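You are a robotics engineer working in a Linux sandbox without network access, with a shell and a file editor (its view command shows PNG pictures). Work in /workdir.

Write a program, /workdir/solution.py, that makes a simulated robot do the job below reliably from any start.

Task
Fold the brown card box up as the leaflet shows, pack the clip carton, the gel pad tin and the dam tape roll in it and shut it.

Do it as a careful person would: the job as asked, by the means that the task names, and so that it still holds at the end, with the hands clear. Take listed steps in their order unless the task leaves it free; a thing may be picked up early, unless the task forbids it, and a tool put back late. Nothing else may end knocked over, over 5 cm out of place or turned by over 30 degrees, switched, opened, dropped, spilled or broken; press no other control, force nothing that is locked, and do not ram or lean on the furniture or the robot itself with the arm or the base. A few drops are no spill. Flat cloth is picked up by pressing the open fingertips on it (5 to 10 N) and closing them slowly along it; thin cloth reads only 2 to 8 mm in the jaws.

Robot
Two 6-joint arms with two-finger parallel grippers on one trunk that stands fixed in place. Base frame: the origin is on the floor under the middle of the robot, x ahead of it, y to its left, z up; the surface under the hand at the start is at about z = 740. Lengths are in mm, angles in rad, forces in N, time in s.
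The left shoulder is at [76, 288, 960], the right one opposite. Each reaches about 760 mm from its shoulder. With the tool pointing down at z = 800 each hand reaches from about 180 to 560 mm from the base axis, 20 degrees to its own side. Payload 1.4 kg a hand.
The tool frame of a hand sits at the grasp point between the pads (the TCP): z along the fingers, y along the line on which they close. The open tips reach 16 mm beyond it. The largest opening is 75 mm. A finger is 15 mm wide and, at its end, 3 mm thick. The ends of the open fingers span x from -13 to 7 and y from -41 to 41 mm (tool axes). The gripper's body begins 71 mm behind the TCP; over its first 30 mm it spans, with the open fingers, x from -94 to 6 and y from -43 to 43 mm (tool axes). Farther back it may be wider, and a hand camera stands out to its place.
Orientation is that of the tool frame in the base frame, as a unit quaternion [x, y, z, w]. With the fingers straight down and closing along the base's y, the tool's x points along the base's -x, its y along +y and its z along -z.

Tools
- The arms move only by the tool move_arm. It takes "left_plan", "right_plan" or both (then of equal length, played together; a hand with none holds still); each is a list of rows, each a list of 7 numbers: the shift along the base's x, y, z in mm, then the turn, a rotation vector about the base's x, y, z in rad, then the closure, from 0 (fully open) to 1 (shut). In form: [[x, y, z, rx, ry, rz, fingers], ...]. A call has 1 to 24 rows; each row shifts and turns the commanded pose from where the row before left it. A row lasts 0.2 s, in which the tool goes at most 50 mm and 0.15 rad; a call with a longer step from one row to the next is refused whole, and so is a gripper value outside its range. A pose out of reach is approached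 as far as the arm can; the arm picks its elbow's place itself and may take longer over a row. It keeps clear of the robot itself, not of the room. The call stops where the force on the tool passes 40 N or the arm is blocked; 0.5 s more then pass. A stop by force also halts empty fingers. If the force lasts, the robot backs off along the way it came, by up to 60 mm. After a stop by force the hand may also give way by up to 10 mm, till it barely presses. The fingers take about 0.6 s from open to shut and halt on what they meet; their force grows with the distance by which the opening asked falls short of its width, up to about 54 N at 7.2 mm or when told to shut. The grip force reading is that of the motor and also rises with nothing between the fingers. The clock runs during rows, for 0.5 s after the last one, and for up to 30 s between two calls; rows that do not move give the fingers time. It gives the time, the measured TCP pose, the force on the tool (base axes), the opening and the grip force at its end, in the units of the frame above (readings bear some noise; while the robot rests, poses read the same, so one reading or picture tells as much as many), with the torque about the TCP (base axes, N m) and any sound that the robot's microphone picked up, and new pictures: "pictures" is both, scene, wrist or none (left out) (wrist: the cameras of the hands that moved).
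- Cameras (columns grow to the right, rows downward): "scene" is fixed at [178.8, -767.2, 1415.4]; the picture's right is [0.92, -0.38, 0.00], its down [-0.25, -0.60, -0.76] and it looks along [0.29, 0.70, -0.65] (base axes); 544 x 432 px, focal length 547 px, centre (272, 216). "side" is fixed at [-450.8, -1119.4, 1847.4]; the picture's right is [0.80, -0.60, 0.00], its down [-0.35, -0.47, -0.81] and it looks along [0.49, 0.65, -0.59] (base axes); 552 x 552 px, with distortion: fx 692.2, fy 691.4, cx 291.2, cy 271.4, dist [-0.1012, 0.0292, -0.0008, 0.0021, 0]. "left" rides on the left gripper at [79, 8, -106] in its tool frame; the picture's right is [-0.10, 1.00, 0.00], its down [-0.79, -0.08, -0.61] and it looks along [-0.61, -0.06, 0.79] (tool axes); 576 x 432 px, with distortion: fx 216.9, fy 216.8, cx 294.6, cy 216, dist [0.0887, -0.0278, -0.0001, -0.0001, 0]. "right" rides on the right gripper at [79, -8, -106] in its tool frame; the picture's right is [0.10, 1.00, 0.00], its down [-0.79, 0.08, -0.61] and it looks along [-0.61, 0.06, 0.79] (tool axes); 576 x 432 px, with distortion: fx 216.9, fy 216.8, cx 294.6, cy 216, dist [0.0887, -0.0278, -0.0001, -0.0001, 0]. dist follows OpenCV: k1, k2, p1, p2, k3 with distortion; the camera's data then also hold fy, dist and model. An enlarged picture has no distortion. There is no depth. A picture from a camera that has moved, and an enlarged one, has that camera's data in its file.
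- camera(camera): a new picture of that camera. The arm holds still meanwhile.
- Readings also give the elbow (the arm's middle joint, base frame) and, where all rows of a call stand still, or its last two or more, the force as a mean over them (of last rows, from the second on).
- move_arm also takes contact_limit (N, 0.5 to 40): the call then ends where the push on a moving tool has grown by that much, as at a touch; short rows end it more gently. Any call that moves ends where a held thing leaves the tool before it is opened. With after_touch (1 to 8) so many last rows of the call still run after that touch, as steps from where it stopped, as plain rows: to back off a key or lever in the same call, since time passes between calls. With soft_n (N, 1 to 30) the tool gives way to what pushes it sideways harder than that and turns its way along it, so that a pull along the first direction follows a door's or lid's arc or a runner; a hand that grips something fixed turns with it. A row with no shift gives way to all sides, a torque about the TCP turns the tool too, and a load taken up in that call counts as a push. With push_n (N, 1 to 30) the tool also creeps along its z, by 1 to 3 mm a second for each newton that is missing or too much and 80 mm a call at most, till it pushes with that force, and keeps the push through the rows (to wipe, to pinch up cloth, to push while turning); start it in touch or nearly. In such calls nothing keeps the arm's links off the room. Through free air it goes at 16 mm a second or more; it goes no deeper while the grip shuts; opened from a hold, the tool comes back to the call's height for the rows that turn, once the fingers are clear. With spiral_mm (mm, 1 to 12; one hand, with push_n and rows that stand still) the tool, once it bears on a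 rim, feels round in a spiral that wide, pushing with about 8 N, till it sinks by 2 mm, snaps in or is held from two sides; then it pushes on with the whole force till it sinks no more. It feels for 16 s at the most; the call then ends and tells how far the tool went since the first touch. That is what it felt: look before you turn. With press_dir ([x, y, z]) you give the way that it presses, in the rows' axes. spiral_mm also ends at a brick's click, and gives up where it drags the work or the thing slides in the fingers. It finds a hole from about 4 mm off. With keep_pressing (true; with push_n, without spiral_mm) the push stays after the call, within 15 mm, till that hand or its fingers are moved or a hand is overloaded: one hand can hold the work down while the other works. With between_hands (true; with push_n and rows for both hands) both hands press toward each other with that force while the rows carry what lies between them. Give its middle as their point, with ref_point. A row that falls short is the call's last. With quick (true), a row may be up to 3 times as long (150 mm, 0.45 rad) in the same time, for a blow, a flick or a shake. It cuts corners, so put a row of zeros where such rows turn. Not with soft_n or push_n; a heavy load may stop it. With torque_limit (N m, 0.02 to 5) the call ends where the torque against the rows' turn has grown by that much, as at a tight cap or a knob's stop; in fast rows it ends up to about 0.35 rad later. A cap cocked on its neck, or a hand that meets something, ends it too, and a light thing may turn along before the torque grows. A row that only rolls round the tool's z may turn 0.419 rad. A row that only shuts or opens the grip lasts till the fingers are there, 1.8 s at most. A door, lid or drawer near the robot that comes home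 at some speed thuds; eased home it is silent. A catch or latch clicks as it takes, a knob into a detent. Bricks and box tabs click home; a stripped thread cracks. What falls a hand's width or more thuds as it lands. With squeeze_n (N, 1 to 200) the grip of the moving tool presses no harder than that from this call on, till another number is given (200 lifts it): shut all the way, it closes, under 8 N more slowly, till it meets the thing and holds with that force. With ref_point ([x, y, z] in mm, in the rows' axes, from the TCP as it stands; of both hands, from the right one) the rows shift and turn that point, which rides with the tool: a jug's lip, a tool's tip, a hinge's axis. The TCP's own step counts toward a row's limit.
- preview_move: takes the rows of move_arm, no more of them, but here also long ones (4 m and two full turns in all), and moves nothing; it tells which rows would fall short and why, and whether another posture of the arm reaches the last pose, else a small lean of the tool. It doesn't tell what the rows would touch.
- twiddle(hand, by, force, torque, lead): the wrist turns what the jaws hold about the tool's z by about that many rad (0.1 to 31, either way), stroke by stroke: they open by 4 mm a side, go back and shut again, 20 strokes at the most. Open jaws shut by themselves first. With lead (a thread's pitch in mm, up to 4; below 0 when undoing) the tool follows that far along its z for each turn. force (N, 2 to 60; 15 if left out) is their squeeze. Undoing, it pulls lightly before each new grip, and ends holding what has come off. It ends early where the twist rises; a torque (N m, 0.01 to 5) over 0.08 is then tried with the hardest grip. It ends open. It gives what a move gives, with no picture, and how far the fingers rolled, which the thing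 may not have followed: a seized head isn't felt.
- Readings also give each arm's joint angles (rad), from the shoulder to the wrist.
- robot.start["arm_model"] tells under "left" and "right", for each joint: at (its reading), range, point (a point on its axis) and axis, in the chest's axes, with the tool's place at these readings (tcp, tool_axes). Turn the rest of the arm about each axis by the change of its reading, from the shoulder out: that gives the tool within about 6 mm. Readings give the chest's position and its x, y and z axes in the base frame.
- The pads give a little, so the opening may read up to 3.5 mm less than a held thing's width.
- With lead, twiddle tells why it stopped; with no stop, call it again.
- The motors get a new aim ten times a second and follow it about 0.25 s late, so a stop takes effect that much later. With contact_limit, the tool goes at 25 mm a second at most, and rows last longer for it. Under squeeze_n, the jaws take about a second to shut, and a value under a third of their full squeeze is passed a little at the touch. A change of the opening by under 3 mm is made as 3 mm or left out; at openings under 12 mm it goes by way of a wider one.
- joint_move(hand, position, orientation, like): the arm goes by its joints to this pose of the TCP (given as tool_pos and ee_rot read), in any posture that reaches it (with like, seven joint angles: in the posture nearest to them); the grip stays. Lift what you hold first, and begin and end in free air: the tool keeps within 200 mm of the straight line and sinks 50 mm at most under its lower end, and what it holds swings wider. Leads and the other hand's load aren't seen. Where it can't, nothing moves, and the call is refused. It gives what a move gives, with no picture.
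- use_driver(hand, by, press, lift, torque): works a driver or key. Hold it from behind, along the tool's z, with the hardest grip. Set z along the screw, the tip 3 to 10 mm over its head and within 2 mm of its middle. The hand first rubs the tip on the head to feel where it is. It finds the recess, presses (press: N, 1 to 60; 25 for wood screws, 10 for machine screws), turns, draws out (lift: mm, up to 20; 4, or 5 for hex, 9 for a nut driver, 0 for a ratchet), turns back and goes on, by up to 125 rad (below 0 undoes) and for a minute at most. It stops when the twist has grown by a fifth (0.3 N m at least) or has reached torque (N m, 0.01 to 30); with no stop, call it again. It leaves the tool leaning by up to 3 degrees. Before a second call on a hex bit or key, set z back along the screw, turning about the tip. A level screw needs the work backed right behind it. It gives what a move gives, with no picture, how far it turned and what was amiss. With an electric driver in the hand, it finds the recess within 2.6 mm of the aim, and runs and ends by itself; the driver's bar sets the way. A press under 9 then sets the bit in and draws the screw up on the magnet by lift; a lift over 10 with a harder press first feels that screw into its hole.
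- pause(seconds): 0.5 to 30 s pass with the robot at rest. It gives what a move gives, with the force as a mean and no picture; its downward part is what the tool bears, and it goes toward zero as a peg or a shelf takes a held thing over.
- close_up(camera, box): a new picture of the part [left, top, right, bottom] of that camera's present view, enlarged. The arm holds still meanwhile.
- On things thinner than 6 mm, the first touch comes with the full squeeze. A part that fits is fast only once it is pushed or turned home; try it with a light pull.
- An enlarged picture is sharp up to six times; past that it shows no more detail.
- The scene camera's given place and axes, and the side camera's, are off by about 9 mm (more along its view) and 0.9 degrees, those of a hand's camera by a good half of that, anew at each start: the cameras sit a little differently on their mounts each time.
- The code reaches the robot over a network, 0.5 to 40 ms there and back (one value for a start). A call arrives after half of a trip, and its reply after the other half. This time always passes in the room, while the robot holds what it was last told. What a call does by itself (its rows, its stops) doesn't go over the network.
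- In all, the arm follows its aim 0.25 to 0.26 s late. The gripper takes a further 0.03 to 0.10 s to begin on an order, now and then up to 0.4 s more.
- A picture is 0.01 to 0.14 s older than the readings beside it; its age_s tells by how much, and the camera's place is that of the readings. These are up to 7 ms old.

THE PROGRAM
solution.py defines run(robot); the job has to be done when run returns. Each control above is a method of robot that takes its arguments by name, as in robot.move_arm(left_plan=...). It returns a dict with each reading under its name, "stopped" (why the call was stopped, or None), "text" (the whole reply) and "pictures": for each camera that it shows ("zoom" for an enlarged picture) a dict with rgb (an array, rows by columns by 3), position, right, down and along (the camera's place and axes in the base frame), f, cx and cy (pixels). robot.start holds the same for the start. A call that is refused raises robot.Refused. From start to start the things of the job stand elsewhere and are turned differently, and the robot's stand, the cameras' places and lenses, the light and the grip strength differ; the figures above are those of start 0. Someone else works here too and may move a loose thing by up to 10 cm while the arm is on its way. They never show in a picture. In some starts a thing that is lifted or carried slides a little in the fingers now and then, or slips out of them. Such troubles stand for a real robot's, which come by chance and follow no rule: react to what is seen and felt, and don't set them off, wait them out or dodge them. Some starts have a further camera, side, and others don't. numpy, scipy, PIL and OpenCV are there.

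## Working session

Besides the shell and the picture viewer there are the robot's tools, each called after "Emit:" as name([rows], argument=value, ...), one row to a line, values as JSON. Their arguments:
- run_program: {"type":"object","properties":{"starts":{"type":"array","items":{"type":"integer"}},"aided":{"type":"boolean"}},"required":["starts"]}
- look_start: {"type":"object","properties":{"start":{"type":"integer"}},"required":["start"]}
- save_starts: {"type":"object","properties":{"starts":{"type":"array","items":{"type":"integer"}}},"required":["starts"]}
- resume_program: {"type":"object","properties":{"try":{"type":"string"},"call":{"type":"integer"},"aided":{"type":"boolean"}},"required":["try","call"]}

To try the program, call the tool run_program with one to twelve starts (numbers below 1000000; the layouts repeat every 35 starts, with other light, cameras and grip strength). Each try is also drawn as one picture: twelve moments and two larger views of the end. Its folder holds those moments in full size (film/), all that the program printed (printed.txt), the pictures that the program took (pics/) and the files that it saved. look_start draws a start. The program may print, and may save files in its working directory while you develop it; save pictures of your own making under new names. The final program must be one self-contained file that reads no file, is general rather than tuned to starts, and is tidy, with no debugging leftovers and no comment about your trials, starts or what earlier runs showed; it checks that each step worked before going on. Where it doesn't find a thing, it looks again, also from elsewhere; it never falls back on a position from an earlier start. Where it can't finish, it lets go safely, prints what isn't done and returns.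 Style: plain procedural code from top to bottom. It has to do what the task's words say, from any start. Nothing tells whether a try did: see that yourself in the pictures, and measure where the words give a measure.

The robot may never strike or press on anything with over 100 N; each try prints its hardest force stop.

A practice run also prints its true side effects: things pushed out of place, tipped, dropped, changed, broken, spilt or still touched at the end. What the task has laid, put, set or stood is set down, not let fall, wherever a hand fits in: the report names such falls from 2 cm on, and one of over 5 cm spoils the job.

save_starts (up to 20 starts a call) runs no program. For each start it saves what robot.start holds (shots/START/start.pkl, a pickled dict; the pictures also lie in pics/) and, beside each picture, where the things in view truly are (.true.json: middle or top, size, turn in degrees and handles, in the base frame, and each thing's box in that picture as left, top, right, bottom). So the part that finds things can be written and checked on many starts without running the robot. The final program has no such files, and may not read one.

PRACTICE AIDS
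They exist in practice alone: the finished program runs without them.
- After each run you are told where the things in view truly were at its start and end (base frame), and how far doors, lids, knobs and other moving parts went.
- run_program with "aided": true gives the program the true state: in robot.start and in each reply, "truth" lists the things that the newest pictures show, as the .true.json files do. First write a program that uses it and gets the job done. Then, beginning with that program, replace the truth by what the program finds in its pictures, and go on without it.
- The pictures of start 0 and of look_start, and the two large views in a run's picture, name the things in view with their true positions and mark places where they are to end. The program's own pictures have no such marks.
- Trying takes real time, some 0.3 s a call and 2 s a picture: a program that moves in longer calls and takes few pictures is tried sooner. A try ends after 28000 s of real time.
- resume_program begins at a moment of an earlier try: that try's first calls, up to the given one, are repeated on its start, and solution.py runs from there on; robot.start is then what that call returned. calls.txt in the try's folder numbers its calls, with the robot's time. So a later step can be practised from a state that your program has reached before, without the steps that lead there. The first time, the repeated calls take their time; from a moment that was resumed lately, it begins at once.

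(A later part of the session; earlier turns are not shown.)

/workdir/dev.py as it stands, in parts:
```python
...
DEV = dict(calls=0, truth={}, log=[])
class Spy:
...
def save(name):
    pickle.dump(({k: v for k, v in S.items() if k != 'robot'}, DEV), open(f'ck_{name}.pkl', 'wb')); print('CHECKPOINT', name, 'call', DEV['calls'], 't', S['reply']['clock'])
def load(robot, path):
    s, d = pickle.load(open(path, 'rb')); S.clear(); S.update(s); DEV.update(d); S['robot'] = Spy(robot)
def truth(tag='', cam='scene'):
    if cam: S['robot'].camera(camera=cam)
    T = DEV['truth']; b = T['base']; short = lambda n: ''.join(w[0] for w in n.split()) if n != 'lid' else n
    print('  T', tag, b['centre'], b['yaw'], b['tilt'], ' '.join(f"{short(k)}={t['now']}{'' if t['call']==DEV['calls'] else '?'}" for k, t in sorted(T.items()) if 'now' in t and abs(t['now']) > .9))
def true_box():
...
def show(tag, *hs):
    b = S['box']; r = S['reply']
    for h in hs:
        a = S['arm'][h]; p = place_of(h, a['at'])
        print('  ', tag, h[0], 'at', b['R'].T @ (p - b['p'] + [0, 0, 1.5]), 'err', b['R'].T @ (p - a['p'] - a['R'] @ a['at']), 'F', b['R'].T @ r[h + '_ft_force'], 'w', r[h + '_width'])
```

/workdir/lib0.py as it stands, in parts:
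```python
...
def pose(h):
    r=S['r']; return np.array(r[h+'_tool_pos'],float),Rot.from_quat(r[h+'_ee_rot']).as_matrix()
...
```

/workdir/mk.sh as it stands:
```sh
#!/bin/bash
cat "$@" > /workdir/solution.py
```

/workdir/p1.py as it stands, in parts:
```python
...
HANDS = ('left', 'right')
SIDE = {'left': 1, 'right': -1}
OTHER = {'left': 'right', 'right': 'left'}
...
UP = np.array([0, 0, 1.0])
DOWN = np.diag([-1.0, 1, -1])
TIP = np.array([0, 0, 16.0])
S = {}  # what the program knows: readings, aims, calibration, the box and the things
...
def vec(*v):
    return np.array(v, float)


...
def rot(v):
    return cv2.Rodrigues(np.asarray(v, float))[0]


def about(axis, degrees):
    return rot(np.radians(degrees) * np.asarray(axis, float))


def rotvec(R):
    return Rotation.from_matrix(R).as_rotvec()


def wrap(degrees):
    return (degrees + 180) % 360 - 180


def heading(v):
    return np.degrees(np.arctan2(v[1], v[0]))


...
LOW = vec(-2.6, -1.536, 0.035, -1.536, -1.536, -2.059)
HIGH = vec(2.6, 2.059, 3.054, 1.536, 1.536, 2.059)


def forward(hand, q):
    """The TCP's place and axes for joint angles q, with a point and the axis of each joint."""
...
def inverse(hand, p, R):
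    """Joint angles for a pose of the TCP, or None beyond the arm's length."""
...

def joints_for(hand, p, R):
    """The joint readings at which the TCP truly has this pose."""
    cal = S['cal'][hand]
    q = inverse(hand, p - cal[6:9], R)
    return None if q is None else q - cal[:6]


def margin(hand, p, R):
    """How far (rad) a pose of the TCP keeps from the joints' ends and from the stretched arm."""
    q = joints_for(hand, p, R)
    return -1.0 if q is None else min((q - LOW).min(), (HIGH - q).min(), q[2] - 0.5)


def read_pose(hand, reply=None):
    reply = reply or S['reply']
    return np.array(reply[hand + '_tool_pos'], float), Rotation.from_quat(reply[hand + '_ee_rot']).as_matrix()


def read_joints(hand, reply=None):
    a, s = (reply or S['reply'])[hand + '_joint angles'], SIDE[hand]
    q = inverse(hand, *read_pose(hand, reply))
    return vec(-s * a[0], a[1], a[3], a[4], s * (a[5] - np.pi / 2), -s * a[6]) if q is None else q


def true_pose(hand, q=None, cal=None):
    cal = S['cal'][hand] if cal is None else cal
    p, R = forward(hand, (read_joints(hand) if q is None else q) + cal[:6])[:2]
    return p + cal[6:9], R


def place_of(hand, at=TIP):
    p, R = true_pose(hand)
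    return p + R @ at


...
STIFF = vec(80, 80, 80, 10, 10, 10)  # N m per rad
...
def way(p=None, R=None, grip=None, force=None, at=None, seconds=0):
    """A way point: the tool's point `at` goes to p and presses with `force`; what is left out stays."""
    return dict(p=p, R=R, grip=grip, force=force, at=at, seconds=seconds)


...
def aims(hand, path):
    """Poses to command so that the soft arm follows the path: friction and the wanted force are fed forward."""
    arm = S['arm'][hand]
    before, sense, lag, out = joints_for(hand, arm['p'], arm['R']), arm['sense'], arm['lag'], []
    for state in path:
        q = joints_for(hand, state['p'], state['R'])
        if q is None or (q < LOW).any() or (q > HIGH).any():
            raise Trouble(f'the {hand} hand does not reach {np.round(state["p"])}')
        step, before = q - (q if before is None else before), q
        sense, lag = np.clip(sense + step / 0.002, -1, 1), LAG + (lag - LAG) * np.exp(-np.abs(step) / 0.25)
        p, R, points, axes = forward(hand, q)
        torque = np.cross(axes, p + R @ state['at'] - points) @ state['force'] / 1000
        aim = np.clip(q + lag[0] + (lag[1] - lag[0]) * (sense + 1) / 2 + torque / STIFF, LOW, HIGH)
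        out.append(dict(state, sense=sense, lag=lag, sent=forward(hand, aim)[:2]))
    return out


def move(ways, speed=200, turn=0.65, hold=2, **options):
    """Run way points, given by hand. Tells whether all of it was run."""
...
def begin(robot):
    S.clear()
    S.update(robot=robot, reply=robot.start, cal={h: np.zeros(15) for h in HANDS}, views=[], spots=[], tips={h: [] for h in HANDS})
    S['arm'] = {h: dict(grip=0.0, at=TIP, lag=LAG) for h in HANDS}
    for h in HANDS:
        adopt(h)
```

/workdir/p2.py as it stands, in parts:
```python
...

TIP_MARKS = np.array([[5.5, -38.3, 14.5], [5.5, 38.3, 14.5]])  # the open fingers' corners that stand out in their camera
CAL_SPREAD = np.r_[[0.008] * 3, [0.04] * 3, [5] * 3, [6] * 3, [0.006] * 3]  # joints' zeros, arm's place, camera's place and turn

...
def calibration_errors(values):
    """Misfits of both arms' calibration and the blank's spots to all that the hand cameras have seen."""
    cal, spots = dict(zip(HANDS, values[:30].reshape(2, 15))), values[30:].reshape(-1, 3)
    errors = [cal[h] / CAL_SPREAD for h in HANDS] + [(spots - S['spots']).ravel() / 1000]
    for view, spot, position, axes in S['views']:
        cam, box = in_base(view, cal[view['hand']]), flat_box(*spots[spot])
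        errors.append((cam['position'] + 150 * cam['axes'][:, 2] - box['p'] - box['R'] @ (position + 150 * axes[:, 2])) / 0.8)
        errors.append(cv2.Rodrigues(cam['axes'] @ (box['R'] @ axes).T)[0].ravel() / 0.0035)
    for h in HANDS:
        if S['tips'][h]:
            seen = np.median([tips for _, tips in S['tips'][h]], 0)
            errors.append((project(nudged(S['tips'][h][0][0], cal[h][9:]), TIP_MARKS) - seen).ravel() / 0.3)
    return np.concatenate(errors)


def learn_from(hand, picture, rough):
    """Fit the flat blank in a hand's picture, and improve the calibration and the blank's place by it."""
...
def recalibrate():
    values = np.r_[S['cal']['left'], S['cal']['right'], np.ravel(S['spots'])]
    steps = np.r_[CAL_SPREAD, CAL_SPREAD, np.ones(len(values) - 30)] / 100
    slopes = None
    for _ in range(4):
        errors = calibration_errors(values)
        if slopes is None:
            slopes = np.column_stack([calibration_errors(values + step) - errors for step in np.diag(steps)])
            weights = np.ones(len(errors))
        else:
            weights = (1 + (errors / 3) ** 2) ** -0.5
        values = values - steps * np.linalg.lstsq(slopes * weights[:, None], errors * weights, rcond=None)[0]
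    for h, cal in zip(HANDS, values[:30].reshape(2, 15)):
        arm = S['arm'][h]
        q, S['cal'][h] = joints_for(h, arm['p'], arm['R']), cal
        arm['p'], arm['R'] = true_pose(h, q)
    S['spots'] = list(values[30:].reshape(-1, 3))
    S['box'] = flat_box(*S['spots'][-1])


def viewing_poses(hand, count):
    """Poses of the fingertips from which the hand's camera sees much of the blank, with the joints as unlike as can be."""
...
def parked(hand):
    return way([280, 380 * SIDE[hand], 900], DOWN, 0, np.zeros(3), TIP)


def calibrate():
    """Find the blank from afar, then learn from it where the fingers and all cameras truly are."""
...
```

```bash
cd /workdir; python - <<'EOF'
s=open('p1.py').read()
a=s.index("def joints_for("); b=s.index("def margin(")
s=s[:a]+'''def torques(hand, q, force, at):
    """The joints' torques (N m) from the arm's weight, and those that press with a force at the tool's point `at`."""
    p, R, points, axes = forward(hand, q)
    middles = np.vstack([points[0], (points[1:4] + points[2:5]) / 2, points[4] + 20 * R[:, 2], p + R @ [-30, 0, -100]])
    moments = np.cumsum((WEIGHTS[:, None] * middles)[::-1], 0)[::-1] - np.cumsum(WEIGHTS[::-1])[::-1, None] * points
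    return (axes[:, 1] * moments[:, 0] - axes[:, 0] * moments[:, 1]) / 1000, np.cross(axes, p + R @ at - points) @ force / 1000


def mount(hand, cal):
    """The turn and the shift by which the arm's foot is off its given place."""
    foot, tilt = vec(60, 300 * SIDE[hand], 960), rot([cal[9], cal[10] - 0.013, 0])
    return tilt, foot + cal[6:9] - tilt @ foot


def joints_for(hand, p, R, force=np.zeros(3), at=TIP):
    """The joint readings at which the TCP truly has this pose."""
    tilt, shift = mount(hand, S['cal'][hand])
    q = inverse(hand, tilt.T @ (p - shift), tilt.T @ R)
    if q is None:
        return None
    weight, press = torques(hand, q, force, at)
    return q - S['cal'][hand][:6] - FLEX * (weight - press)


'''+s[b:]
a=s.index("def true_pose("); b=s.index("def place_of(")
s=s[:a]+'''def true_pose(hand, q=None, cal=None, force=np.zeros(3), at=TIP):
    """Where the TCP truly is at the joint readings q."""
    cal = S['cal'][hand] if cal is None else cal
    q = (read_joints(hand) if q is None else q) + cal[:6]
    weight, press = torques(hand, q, force, at)
    (p, R), (tilt, shift) = forward(hand, q + FLEX * (weight - press))[:2], mount(hand, cal)
    return tilt @ p + shift, tilt @ R


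'''+s[b:]
s=s.replace("""    p, R = true_pose(hand)
    return p + R @ at
""","""    p, R = true_pose(hand, force=S['arm'][hand]['force'], at=S['arm'][hand]['at'])
    return p + R @ at
""")
s=s.replace("""HIGH = vec(2.6, 2.059, 3.054, 1.536, 1.536, 2.059)
""","""HIGH = vec(2.6, 2.059, 3.054, 1.536, 1.536, 2.059)
WEIGHTS = vec(0, 14.4, 9.6, 4.5, 3.5, 7.4)  # N, of the link after each joint
FLEX = vec(0.6, 0.6, 1.1, 8, 14, 8) / 1000  # rad per N m that a joint gives way unseen by its reading
""")
s=s.replace("""        q = joints_for(hand, state['p'], state['R'])
        if q is None or""","""        q = joints_for(hand, state['p'], state['R'])
        if q is None or""")
s=s.replace("""        p, R, points, axes = forward(hand, q)
        torque = np.cross(axes, p + R @ state['at'] - points) @ state['force'] / 1000
        aim = np.clip(q + lag[0] + (lag[1] - lag[0]) * (sense + 1) / 2 + torque / STIFF, LOW, HIGH)
""","""        press = torques(hand, q, state['force'], state['at'])[1]
        aim = np.clip(q + lag[0] + (lag[1] - lag[0]) * (sense + 1) / 2 + press * (FLEX + 1 / STIFF), LOW, HIGH)
""")
s=s.replace("def joints_for(hand, p, R, force=np.zeros(3), at=TIP):","def joints_for(hand, p, R):")
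s=s.replace("""    if q is None:
        return None
    weight, press = torques(hand, q, force, at)
    return q - S['cal'][hand][:6] - FLEX * (weight - press)
""","""    return None if q is None else q - S['cal'][hand][:6] - FLEX * torques(hand, q, np.zeros(3), TIP)[0]
""")
s=s.replace("np.zeros(15)","np.zeros(17)")
open('p1.py','w').write(s)
s=open('p2.py').read()
s=s.replace("cal[9:]","cal[11:]").replace("cal[h][9:]","cal[h][11:]").replace("values[:30].reshape(2, 15)","values[:34].reshape(2, 17)").replace("values[30:]","values[34:]").replace("len(values) - 30","len(values) - 34")
s=s.replace("np.r_[[0.008] * 3, [0.04] * 3, [5] * 3, [6] * 3, [0.006] * 3]  # joints' zeros, arm's place, camera's place and turn","np.r_[[0.008] * 3, [0.04] * 3, [4] * 3, [0.006] * 2, [6] * 3, [0.006] * 3]  # joints' zeros, arm's foot, camera's mount")
s=s.replace("/ 0.8)","/ 0.7)").replace("/ 0.0035)","/ 0.0025)")
open('p2.py','w').write(s)
EOF
cat > t11.py <<'EOF'
import pickle,json,time
exec(open('p1.py').read()+open('p2.py').read()+open('dev.py').read())
for st in (7,15,21):
  s,d=pickle.load(open(f'runs/020_start{st}/ck_cal.pkl','rb')); S.update(s); DEV.update(d); t=time.time()
  S['cal']={h:np.zeros(17) for h in HANDS}
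  recalibrate(); recalibrate(); print(time.time()-t)
  for h in HANDS: c=S['cal'][h]; print(h,np.degrees(c[:6]),c[6:9],np.degrees(c[9:11]),c[11:14],np.degrees(c[14:]),len(S['tips'][h]))
  e=calibration_errors(np.r_[S['cal']['left'],S['cal']['right'],np.ravel(S['spots'])])
  b=true_box(); print(S['spots'],b['p'],'rms',e[37:-8].reshape(-1,6).std(0),e[-8:])
  if st==15:
    for l in pickle.load(open(f'runs/020_start{st}/ck_end.pkl','rb'))[1]['log']:
      for h,(a,q,_,_) in l.items():
        if a['force'][2]<0: p,R=true_pose(h,q,force=a['force']*1.1); print(h[0],a['force'][2],round((p+R@TIP)[2]-743,1),end=' | ')
EOF
python t11.py
```

```text
1.3179948329925537
left [ 0.1 -0.1  0.1 -3.1 -0.2 -0.2] [-1.2 -0.5 -0. ] [ 0.3 -0. ] [ 2.3  2.6 -3.6] [-0.3  0.4 -0.5] 5
right [-0.3  0.2  0.1 -2.3  0.6 -4. ] [1.2 0.5 0.5] [ 0.  -0.1] [  9.7   2.4 -13.9] [-0.2 -0.  -0. ] 5
[array([ 437.8,   85.3, -108.3])] [429.2  86.8 741.5] rms [1.2 1.6 1.  0.3 0.8 1.4] [ 1.   0.4 -4.7  0.9  4.2  1.7 -0.9 -0. ]
1.2650012969970703
left [ 0.1  0.3 -0.1 -3.1  0.1 -1.7] [-2.1 -0.2  1.7] [-0.  -0.1] [-9.3 -5.8  5.3] [-0.1  0.1 -0.3] 6
right [-0.4  0.2 -0.  -1.7  0.  -0.6] [2.1 0.2 0.2] [-0.2 -0.1] [6.1 1.6 0.8] [0.1 0.2 0.2] 5
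[array([404.2,  33.7, -13.3])] [395.6  35.4 741.5] rms [0.6 1.2 0.7 0.6 0.7 1.1] [ 2.5  1.6 -1.1  0.1  0.6 -0.6 -1.   0.4]
l -8.0 0.6 | l -18.0 1.7 | l -8.0 2.1 | l -18.0 4.3 | l -8.0 5.1 | l -18.0 6.1 | r -8.0 0.5 | r -18.0 1.2 | r -8.0 2.0 | r -18.0 4.0 | r -8.0 4.4 | r -18.0 5.1 | 1.3992443084716797
left [-0.2  0.2  0.1 -0.   2.2  5. ] [-0.7 -0.8  1.1] [-0.1  0. ] [-1.5 -1.6  1.6] [-0.4 -0.1 -0.7] 4
right [ 0.1  0.1  0.2 -1.1  1.6  0. ] [0.7 0.8 0.6] [-0.1  0. ] [ 0.2 -1.8 -5.7] [0.1 0.2 0.1] 5
[array([439.1, -96.6, -84.9])] [ 438.8 -102.8  741.5] rms [1.4 1.2 0.6 0.5 0.7 1.1] [-0.2  0.6 -0.6  0.3  2.4  0.3 -0.9 -0.7]
```

```bash
cd /workdir; sed -i 's/-38.3, 14.5\], \[5.5, 38.3/-38.65, 14.5], [5.5, 38.65/' p2.py; python - <<'EOF'
s=open('p1.py').read()
s=s.replace("FLEX * (weight - press))","FLEX * (weight - press / 2))").replace("press * (FLEX + 1 / STIFF)","press * (FLEX / 2 + 1 / STIFF)")
open('p1.py','w').write(s)
EOF
cat > x1.py <<'EOF'
def W(*v): b=S['box']; return b['p']+b['R']@(vec(*v)-[0,0,1.5])
def V(*v): return S['box']['R']@vec(*v)
def drag(x,y,yaw,N=12):
    b=S['box']; y0=heading(b['R'][:,0]); d=wrap(yaw-y0)
    arm=about(UP,-d/2)@vec(0,95,0)
    Rs={h:about([-SIDE[h],0,0],20)@about([0,1,0],-20)@DOWN for h in HANDS}
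    pt=lambda h,u:b['p']+u*vec(x-b['p'][0],y-b['p'][1],0)+SIDE[h]*about(UP,d*u)@arm+[0,0,3]
    move({h:[way(pt(h,0)+[0,0,60],Rs[h],1,at=TIP),way(pt(h,0)+[0,0,10])] for h in HANDS})
    move({h:[way(pt(h,0)),way(force=[0,0,-N])] for h in HANDS},speed=40); show('press',*HANDS)
    n=int(abs(d)/10)+1
    move({h:[way(pt(h,(i+1)/n)) for i in range(n)] for h in HANDS},speed=70); show('dragged',*HANDS)
    move({h:[way(force=[0,0,0]),way(pt(h,1)+[0,0,70])] for h in HANDS})
def relook(h):
    S['spots'].append(vec(*S['box']['p'][:2],heading(S['box']['R'][:,0])))
    move({OTHER[h]:parked(OTHER[h])})
    for p,R in viewing_poses(h,2):
        move({h:way(p,R,0,at=TIP)},hold=3,pictures='wrist'); print(learn_from(h,S['reply']['pictures'][h],10),S['spots'][-1])
def run(robot):
    begin(Spy(robot)); DEV['side']=robot.start['pictures'].get('side')
    calibrate(); save('cal')
    drag(330,20,-90); truth('dragged')
    S['box']=true_box(); S['box']['p'][0]+=8; relook('right'); save('pose1')
EOF
./mk.sh p1.py p2.py dev.py x1.py
```

```text
(no output)
```

Emit:
run_program(starts=[15], aided=true)

```text
start 15: the program ran to its end; ended at 91 s after 23 calls; force stops 0; side effects: none; picture: runs/021_start15/film.png
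truly, at the start (base frame, mm): brown card box middle [396.0, 35.0, 741.0], turned -13.0 degrees; clip carton middle [259.0, -199.0, 750.0], turned -35.0 degrees; brown card box inside top [396.0, 37.0, 743.0], turned -13.0 degrees; gel pad tin middle [375.0, -267.0, 749.0], turned 139.0 degrees; dam tape roll middle [257.0, 340.0, 749.0], turned -87.0 degrees; brown card box left back ear middle [309.0, 151.0, 741.0], turned to 0.0 degrees (shut 90.0, open 0.0); brown card box back wall middle [417.0, 127.0, 741.0], turned to -0.0 degrees (shut 90.0, open 0.0); brown card box left lid wing middle [340.0, 239.0, 741.0], turned to 0.0 degrees (shut 90.0, open 0.0); brown card box lid middle [437.0, 213.0, 741.0], turned to -0.0 degrees (shut 90.0, open 0.0); brown card box left side middle [287.0, 61.0, 741.0], turned to -0.0 degrees (shut 90.0, open 0.0); brown card box lid flap middle [456.0, 295.0, 741.0], turned to 0.0 degrees (shut 90.0, open 0.0); brown card box right back ear middle [525.0, 101.0, 741.0], turned to 0.0 degrees (shut 90.0, open 0.0); brown card box right lid wing middle [536.0, 193.0, 741.0], turned to 0.0 degrees (shut 90.0, open 0.0); brown card box inner wall middle [362.0, -110.0, 741.0], turned to 0.0 degrees (shut 90.0, open 0.0); brown card box wall top middle [368.0, -83.0, 741.0], turned to -0.0 degrees (shut 90.0, open 0.0); brown card box right side middle [504.0, 10.0, 741.0], turned to -0.0 degrees (shut 90.0, open 0.0)
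truly, at the end (base frame, mm): brown card box middle [338.0, 2.0, 742.0], turned -45.0 degrees; clip carton middle [259.0, -199.0, 750.0], turned -35.0 degrees; brown card box inside top [340.0, 3.0, 743.0], turned -45.0 degrees; gel pad tin middle [375.0, -267.0, 749.0], turned 139.0 degrees; dam tape roll middle [257.0, 340.0, 749.0], turned -87.0 degrees; brown card box back wall middle [404.0, 68.0, 742.0], turned to -0.0 degrees (shut 90.0, open 0.0); brown card box right back ear middle [483.0, -10.0, 742.0], turned to 0.1 degrees (shut 90.0, open 0.0); brown card box right side middle [417.0, -76.0, 742.0], turned to 0.1 degrees (shut 90.0, open 0.0); brown card box lid middle [466.0, 131.0, 742.0], turned to 0.0 degrees (shut 90.0, open 0.0); brown card box right lid wing middle [540.0, 63.0, 742.0], turned to 0.0 degrees (shut 90.0, open 0.0); brown card box left back ear middle [325.0, 146.0, 742.0], turned to 0.1 degrees (shut 90.0, open 0.0); brown card box left side middle [259.0, 80.0, 742.0], turned to 0.1 degrees (shut 90.0, open 0.0); brown card box front wall middle [272.0, -65.0, 742.0], turned to 0.3 degrees (shut 90.0, open 0.0); brown card box left lid wing middle [397.0, 204.0, 742.0], turned to 0.0 degrees (shut 90.0, open 0.0); brown card box right front ear middle [351.0, -144.0, 742.0], turned to 0.2 degrees (shut 90.0, open 0.0); brown card box lid flap middle [525.0, 191.0, 741.0], turned to 0.0 degrees (shut 90.0, open 0.0)
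truly, parts that move: brown card box left back ear turns from 90 (shut) to 0 (open) degrees: 0 at the start, 0 to 0.1 on the way, 0.1 at the end; brown card box back wall turns from 90 (shut) to 0 (open) degrees: -0 at the start, -0 to 0.2 on the way, -0 at the end; brown card box left lid wing turns from 90 (shut) to 0 (open) degrees: 0 at the start, 0 to 0 on the way, 0 at the end; brown card box lid turns from 90 (shut) to 0 (open) degrees: -0 at the start, -0.1 to -0 on the way, 0 at the end; brown card box left side turns from 90 (shut) to 0 (open) degrees: -0 at the start, -0 to 0.2 on the way, 0.1 at the end; brown card box lid flap turns from 90 (shut) to 0 (open) degrees: 0 at the start, 0 to 0 on the way, 0 at the end; brown card box right back ear turns from 90 (shut) to 0 (open) degrees: 0 at the start, 0 to 0.1 on the way, 0.1 at the end; brown card box right lid wing turns from 90 (shut) to 0 (open) degrees: 0 at the start, 0 to 0 on the way, 0 at the end
CHECKPOINT cal call 15 t 71.8
   press l at [-75.8  61.6   5.2] err [-1.2  2.7  0.7] F [-2.1  3.2 20. ] w 0.0
   press r at [ 72.3 -60.    3.6] err [-2.2 -1.1 -0.9] F [ 1.1 -1.3 16.7] w 0.0
   STOP 18 None ["right hand out of reach, approached as far as the arm can: row 11 (row 11: the arm would meet the robot's body; short by 12.0 mm and 0.0 rad)"]
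   dragged l at [-73.9  62.4   3.4] err [-0. -0.  0.] F [-7.6  1.5 21.3] w 0.0
   dragged r at [ -18.5 -116.2    1.6] err [ 0. -0. -0.] F [5.9 4.2 4.2] w 0.0
   STOP 19 None ["right hand out of reach, approached as far as the arm can: row 2 (row 2: the arm would meet the robot's body; short by 40.0 mm and 0.017 rad)"]
  T dragged [348.0, 10.0, 742.0] -44.0 0 
   STOP 22 None ["right hand out of reach, approached as far as the arm can: row 1 (row 1: the arm would meet the robot's body; short by 19.0 mm and 0.14 rad)"]
True [347.4   2.6 -44.4]
True [347.7   0.7 -44.9]
CHECKPOINT pose1 call 23 t 90.8
```

```bash
cd /workdir; cat > x2.py <<'EOF'
def run(robot):
    begin(robot); rng=np.random.default_rng(0); out=[]
    move({h:parked(h) for h in HANDS})
    def test(h,p,R):
        p0,R0=S['arm'][h]['sent']; mid=vec(400,-300,900)
        rows=[[*map(float,mid-p0),*map(float,rotvec(R@R0.T)),1.],[*map(float,p-mid),0,0,0,1.]]
        r=robot.preview_move(right_plan=rows); return r
    n=0
    while n<260:
        R=rot([rng.uniform(-.4,1.2),0,0])@rot([0,rng.uniform(-1.1,.3),0])@about(UP,rng.uniform(-110,130))@DOWN
        p=vec(rng.uniform(200,380),rng.uniform(-350,100),rng.uniform(760,900))
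        if margin('right',p,R)<.1 or margin('right',vec(400,-300,900),R)<.05: continue
        m=min((p+R@[100,0,-120])[0],(p+R@[-44,0,-220])[0],(p+R@[-100,0,-90])[0])
        if not 90<m<230: continue
        r=test('right',p,R); out.append(('body',p,R,r['text'])); n+=1
    print(r.keys()); print(out[0][3]); print(out[1][3]);print(out[2][3])
    L=(vec(380,30,790),about([-1,0,0],15)@about([0,1,0],-10)@DOWN)
    move({'left':way(*L,1,at=np.zeros(3))}); L=read_pose('left'); n=0
    while n<260:
        R=rot([rng.uniform(-.3,.7),0,0])@rot([0,rng.uniform(-.5,.2),0])@about(UP,rng.uniform(-110,130))@DOWN
        p=vec(rng.uniform(300,470),rng.uniform(-130,10),rng.uniform(760,830))
        if margin('right',p,R)<.1 or margin('right',vec(400,-300,900),R)<.05: continue
        m=min((p+R@[100,0,-120])[0],(p+R@[-44,0,-220])[0],(p+R@[-100,0,-90])[0])
        if m<220: continue
        r=test('right',p,R); out.append(('hand',p,R,r['text'])); n+=1
    pickle.dump((L,out),open('prev.pkl','wb'))
EOF
./mk.sh p1.py p2.py dev.py x2.py
```

```text
(no output)
```

Emit:
run_program(starts=[15])

```text
start 15: the program ran to its end; ended at 14 s after 522 calls; force stops 0; side effects: none; picture: runs/022_start15/film.png
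truly, at the start (base frame, mm): brown card box middle [396.0, 35.0, 741.0], turned -13.0 degrees; clip carton middle [259.0, -199.0, 750.0], turned -35.0 degrees; brown card box inside top [396.0, 37.0, 743.0], turned -13.0 degrees; gel pad tin middle [375.0, -267.0, 749.0], turned 139.0 degrees; dam tape roll middle [257.0, 340.0, 749.0], turned -87.0 degrees; brown card box left back ear middle [309.0, 151.0, 741.0], turned to 0.0 degrees (shut 90.0, open 0.0); brown card box back wall middle [417.0, 127.0, 741.0], turned to -0.0 degrees (shut 90.0, open 0.0); brown card box left lid wing middle [340.0, 239.0, 741.0], turned to 0.0 degrees (shut 90.0, open 0.0); brown card box lid middle [437.0, 213.0, 741.0], turned to -0.0 degrees (shut 90.0, open 0.0); brown card box left side middle [287.0, 61.0, 741.0], turned to -0.0 degrees (shut 90.0, open 0.0); brown card box lid flap middle [456.0, 295.0, 741.0], turned to 0.0 degrees (shut 90.0, open 0.0); brown card box right back ear middle [525.0, 101.0, 741.0], turned to 0.0 degrees (shut 90.0, open 0.0); brown card box right lid wing middle [536.0, 193.0, 741.0], turned to 0.0 degrees (shut 90.0, open 0.0); brown card box inner wall middle [362.0, -110.0, 741.0], turned to 0.0 degrees (shut 90.0, open 0.0); brown card box wall top middle [368.0, -83.0, 741.0], turned to -0.0 degrees (shut 90.0, open 0.0); brown card box right side middle [504.0, 10.0, 741.0], turned to -0.0 degrees (shut 90.0, open 0.0)
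truly, at the end (base frame, mm): brown card box middle [396.0, 35.0, 741.0], turned -13.0 degrees; clip carton middle [259.0, -199.0, 750.0], turned -35.0 degrees; brown card box inside top [396.0, 37.0, 743.0], turned -13.0 degrees; gel pad tin middle [375.0, -267.0, 749.0], turned 139.0 degrees; dam tape roll middle [257.0, 340.0, 749.0], turned -87.0 degrees; brown card box front wall middle [374.0, -56.0, 741.0], turned to -0.0 degrees (shut 90.0, open 0.0); brown card box left side middle [287.0, 61.0, 741.0], turned to -0.0 degrees (shut 90.0, open 0.0); brown card box wall top middle [368.0, -83.0, 741.0], turned to -0.0 degrees (shut 90.0, open 0.0); brown card box back wall middle [417.0, 127.0, 741.0], turned to -0.0 degrees (shut 90.0, open 0.0); brown card box right side middle [504.0, 10.0, 741.0], turned to -0.0 degrees (shut 90.0, open 0.0); brown card box left front ear middle [266.0, -32.0, 741.0], turned to -0.0 degrees (shut 90.0, open 0.0); brown card box inner wall middle [362.0, -110.0, 741.0], turned to 0.0 degrees (shut 90.0, open 0.0); brown card box right front ear middle [482.0, -82.0, 741.0], turned to -0.0 degrees (shut 90.0, open 0.0); brown card box left back ear middle [309.0, 151.0, 741.0], turned to 0.0 degrees (shut 90.0, open 0.0); brown card box right back ear middle [525.0, 101.0, 741.0], turned to 0.0 degrees (shut 90.0, open 0.0); brown card box lid middle [437.0, 213.0, 741.0], turned to -0.0 degrees (shut 90.0, open 0.0)
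truly, parts that move: brown card box left back ear turns from 90 (shut) to 0 (open) degrees: 0 at the start, 0 to 0 on the way, 0 at the end; brown card box back wall turns from 90 (shut) to 0 (open) degrees: -0 at the start, -0 to -0 on the way, -0 at the end; brown card box left lid wing turns from 90 (shut) to 0 (open) degrees: 0 at the start, 0 to 0 on the way, 0 at the end; brown card box lid turns from 90 (shut) to 0 (open) degrees: -0 at the start, -0 to -0 on the way, -0 at the end; brown card box left side turns from 90 (shut) to 0 (open) degrees: -0 at the start, -0 to -0 on the way, -0 at the end; brown card box lid flap turns from 90 (shut) to 0 (open) degrees: 0 at the start, 0 to 0 on the way, 0 at the end; brown card box right back ear turns from 90 (shut) to 0 (open) degrees: 0 at the start, 0 to 0 on the way, 0 at the end; brown card box right lid wing turns from 90 (shut) to 0 (open) degrees: 0 at the start, 0 to 0 on the way, 0 at the end
dict_keys(['stopped', 'text', 'right hand would fall short', 'pictures'])
every row is in reach
every row is in reach
every row is in reach
```

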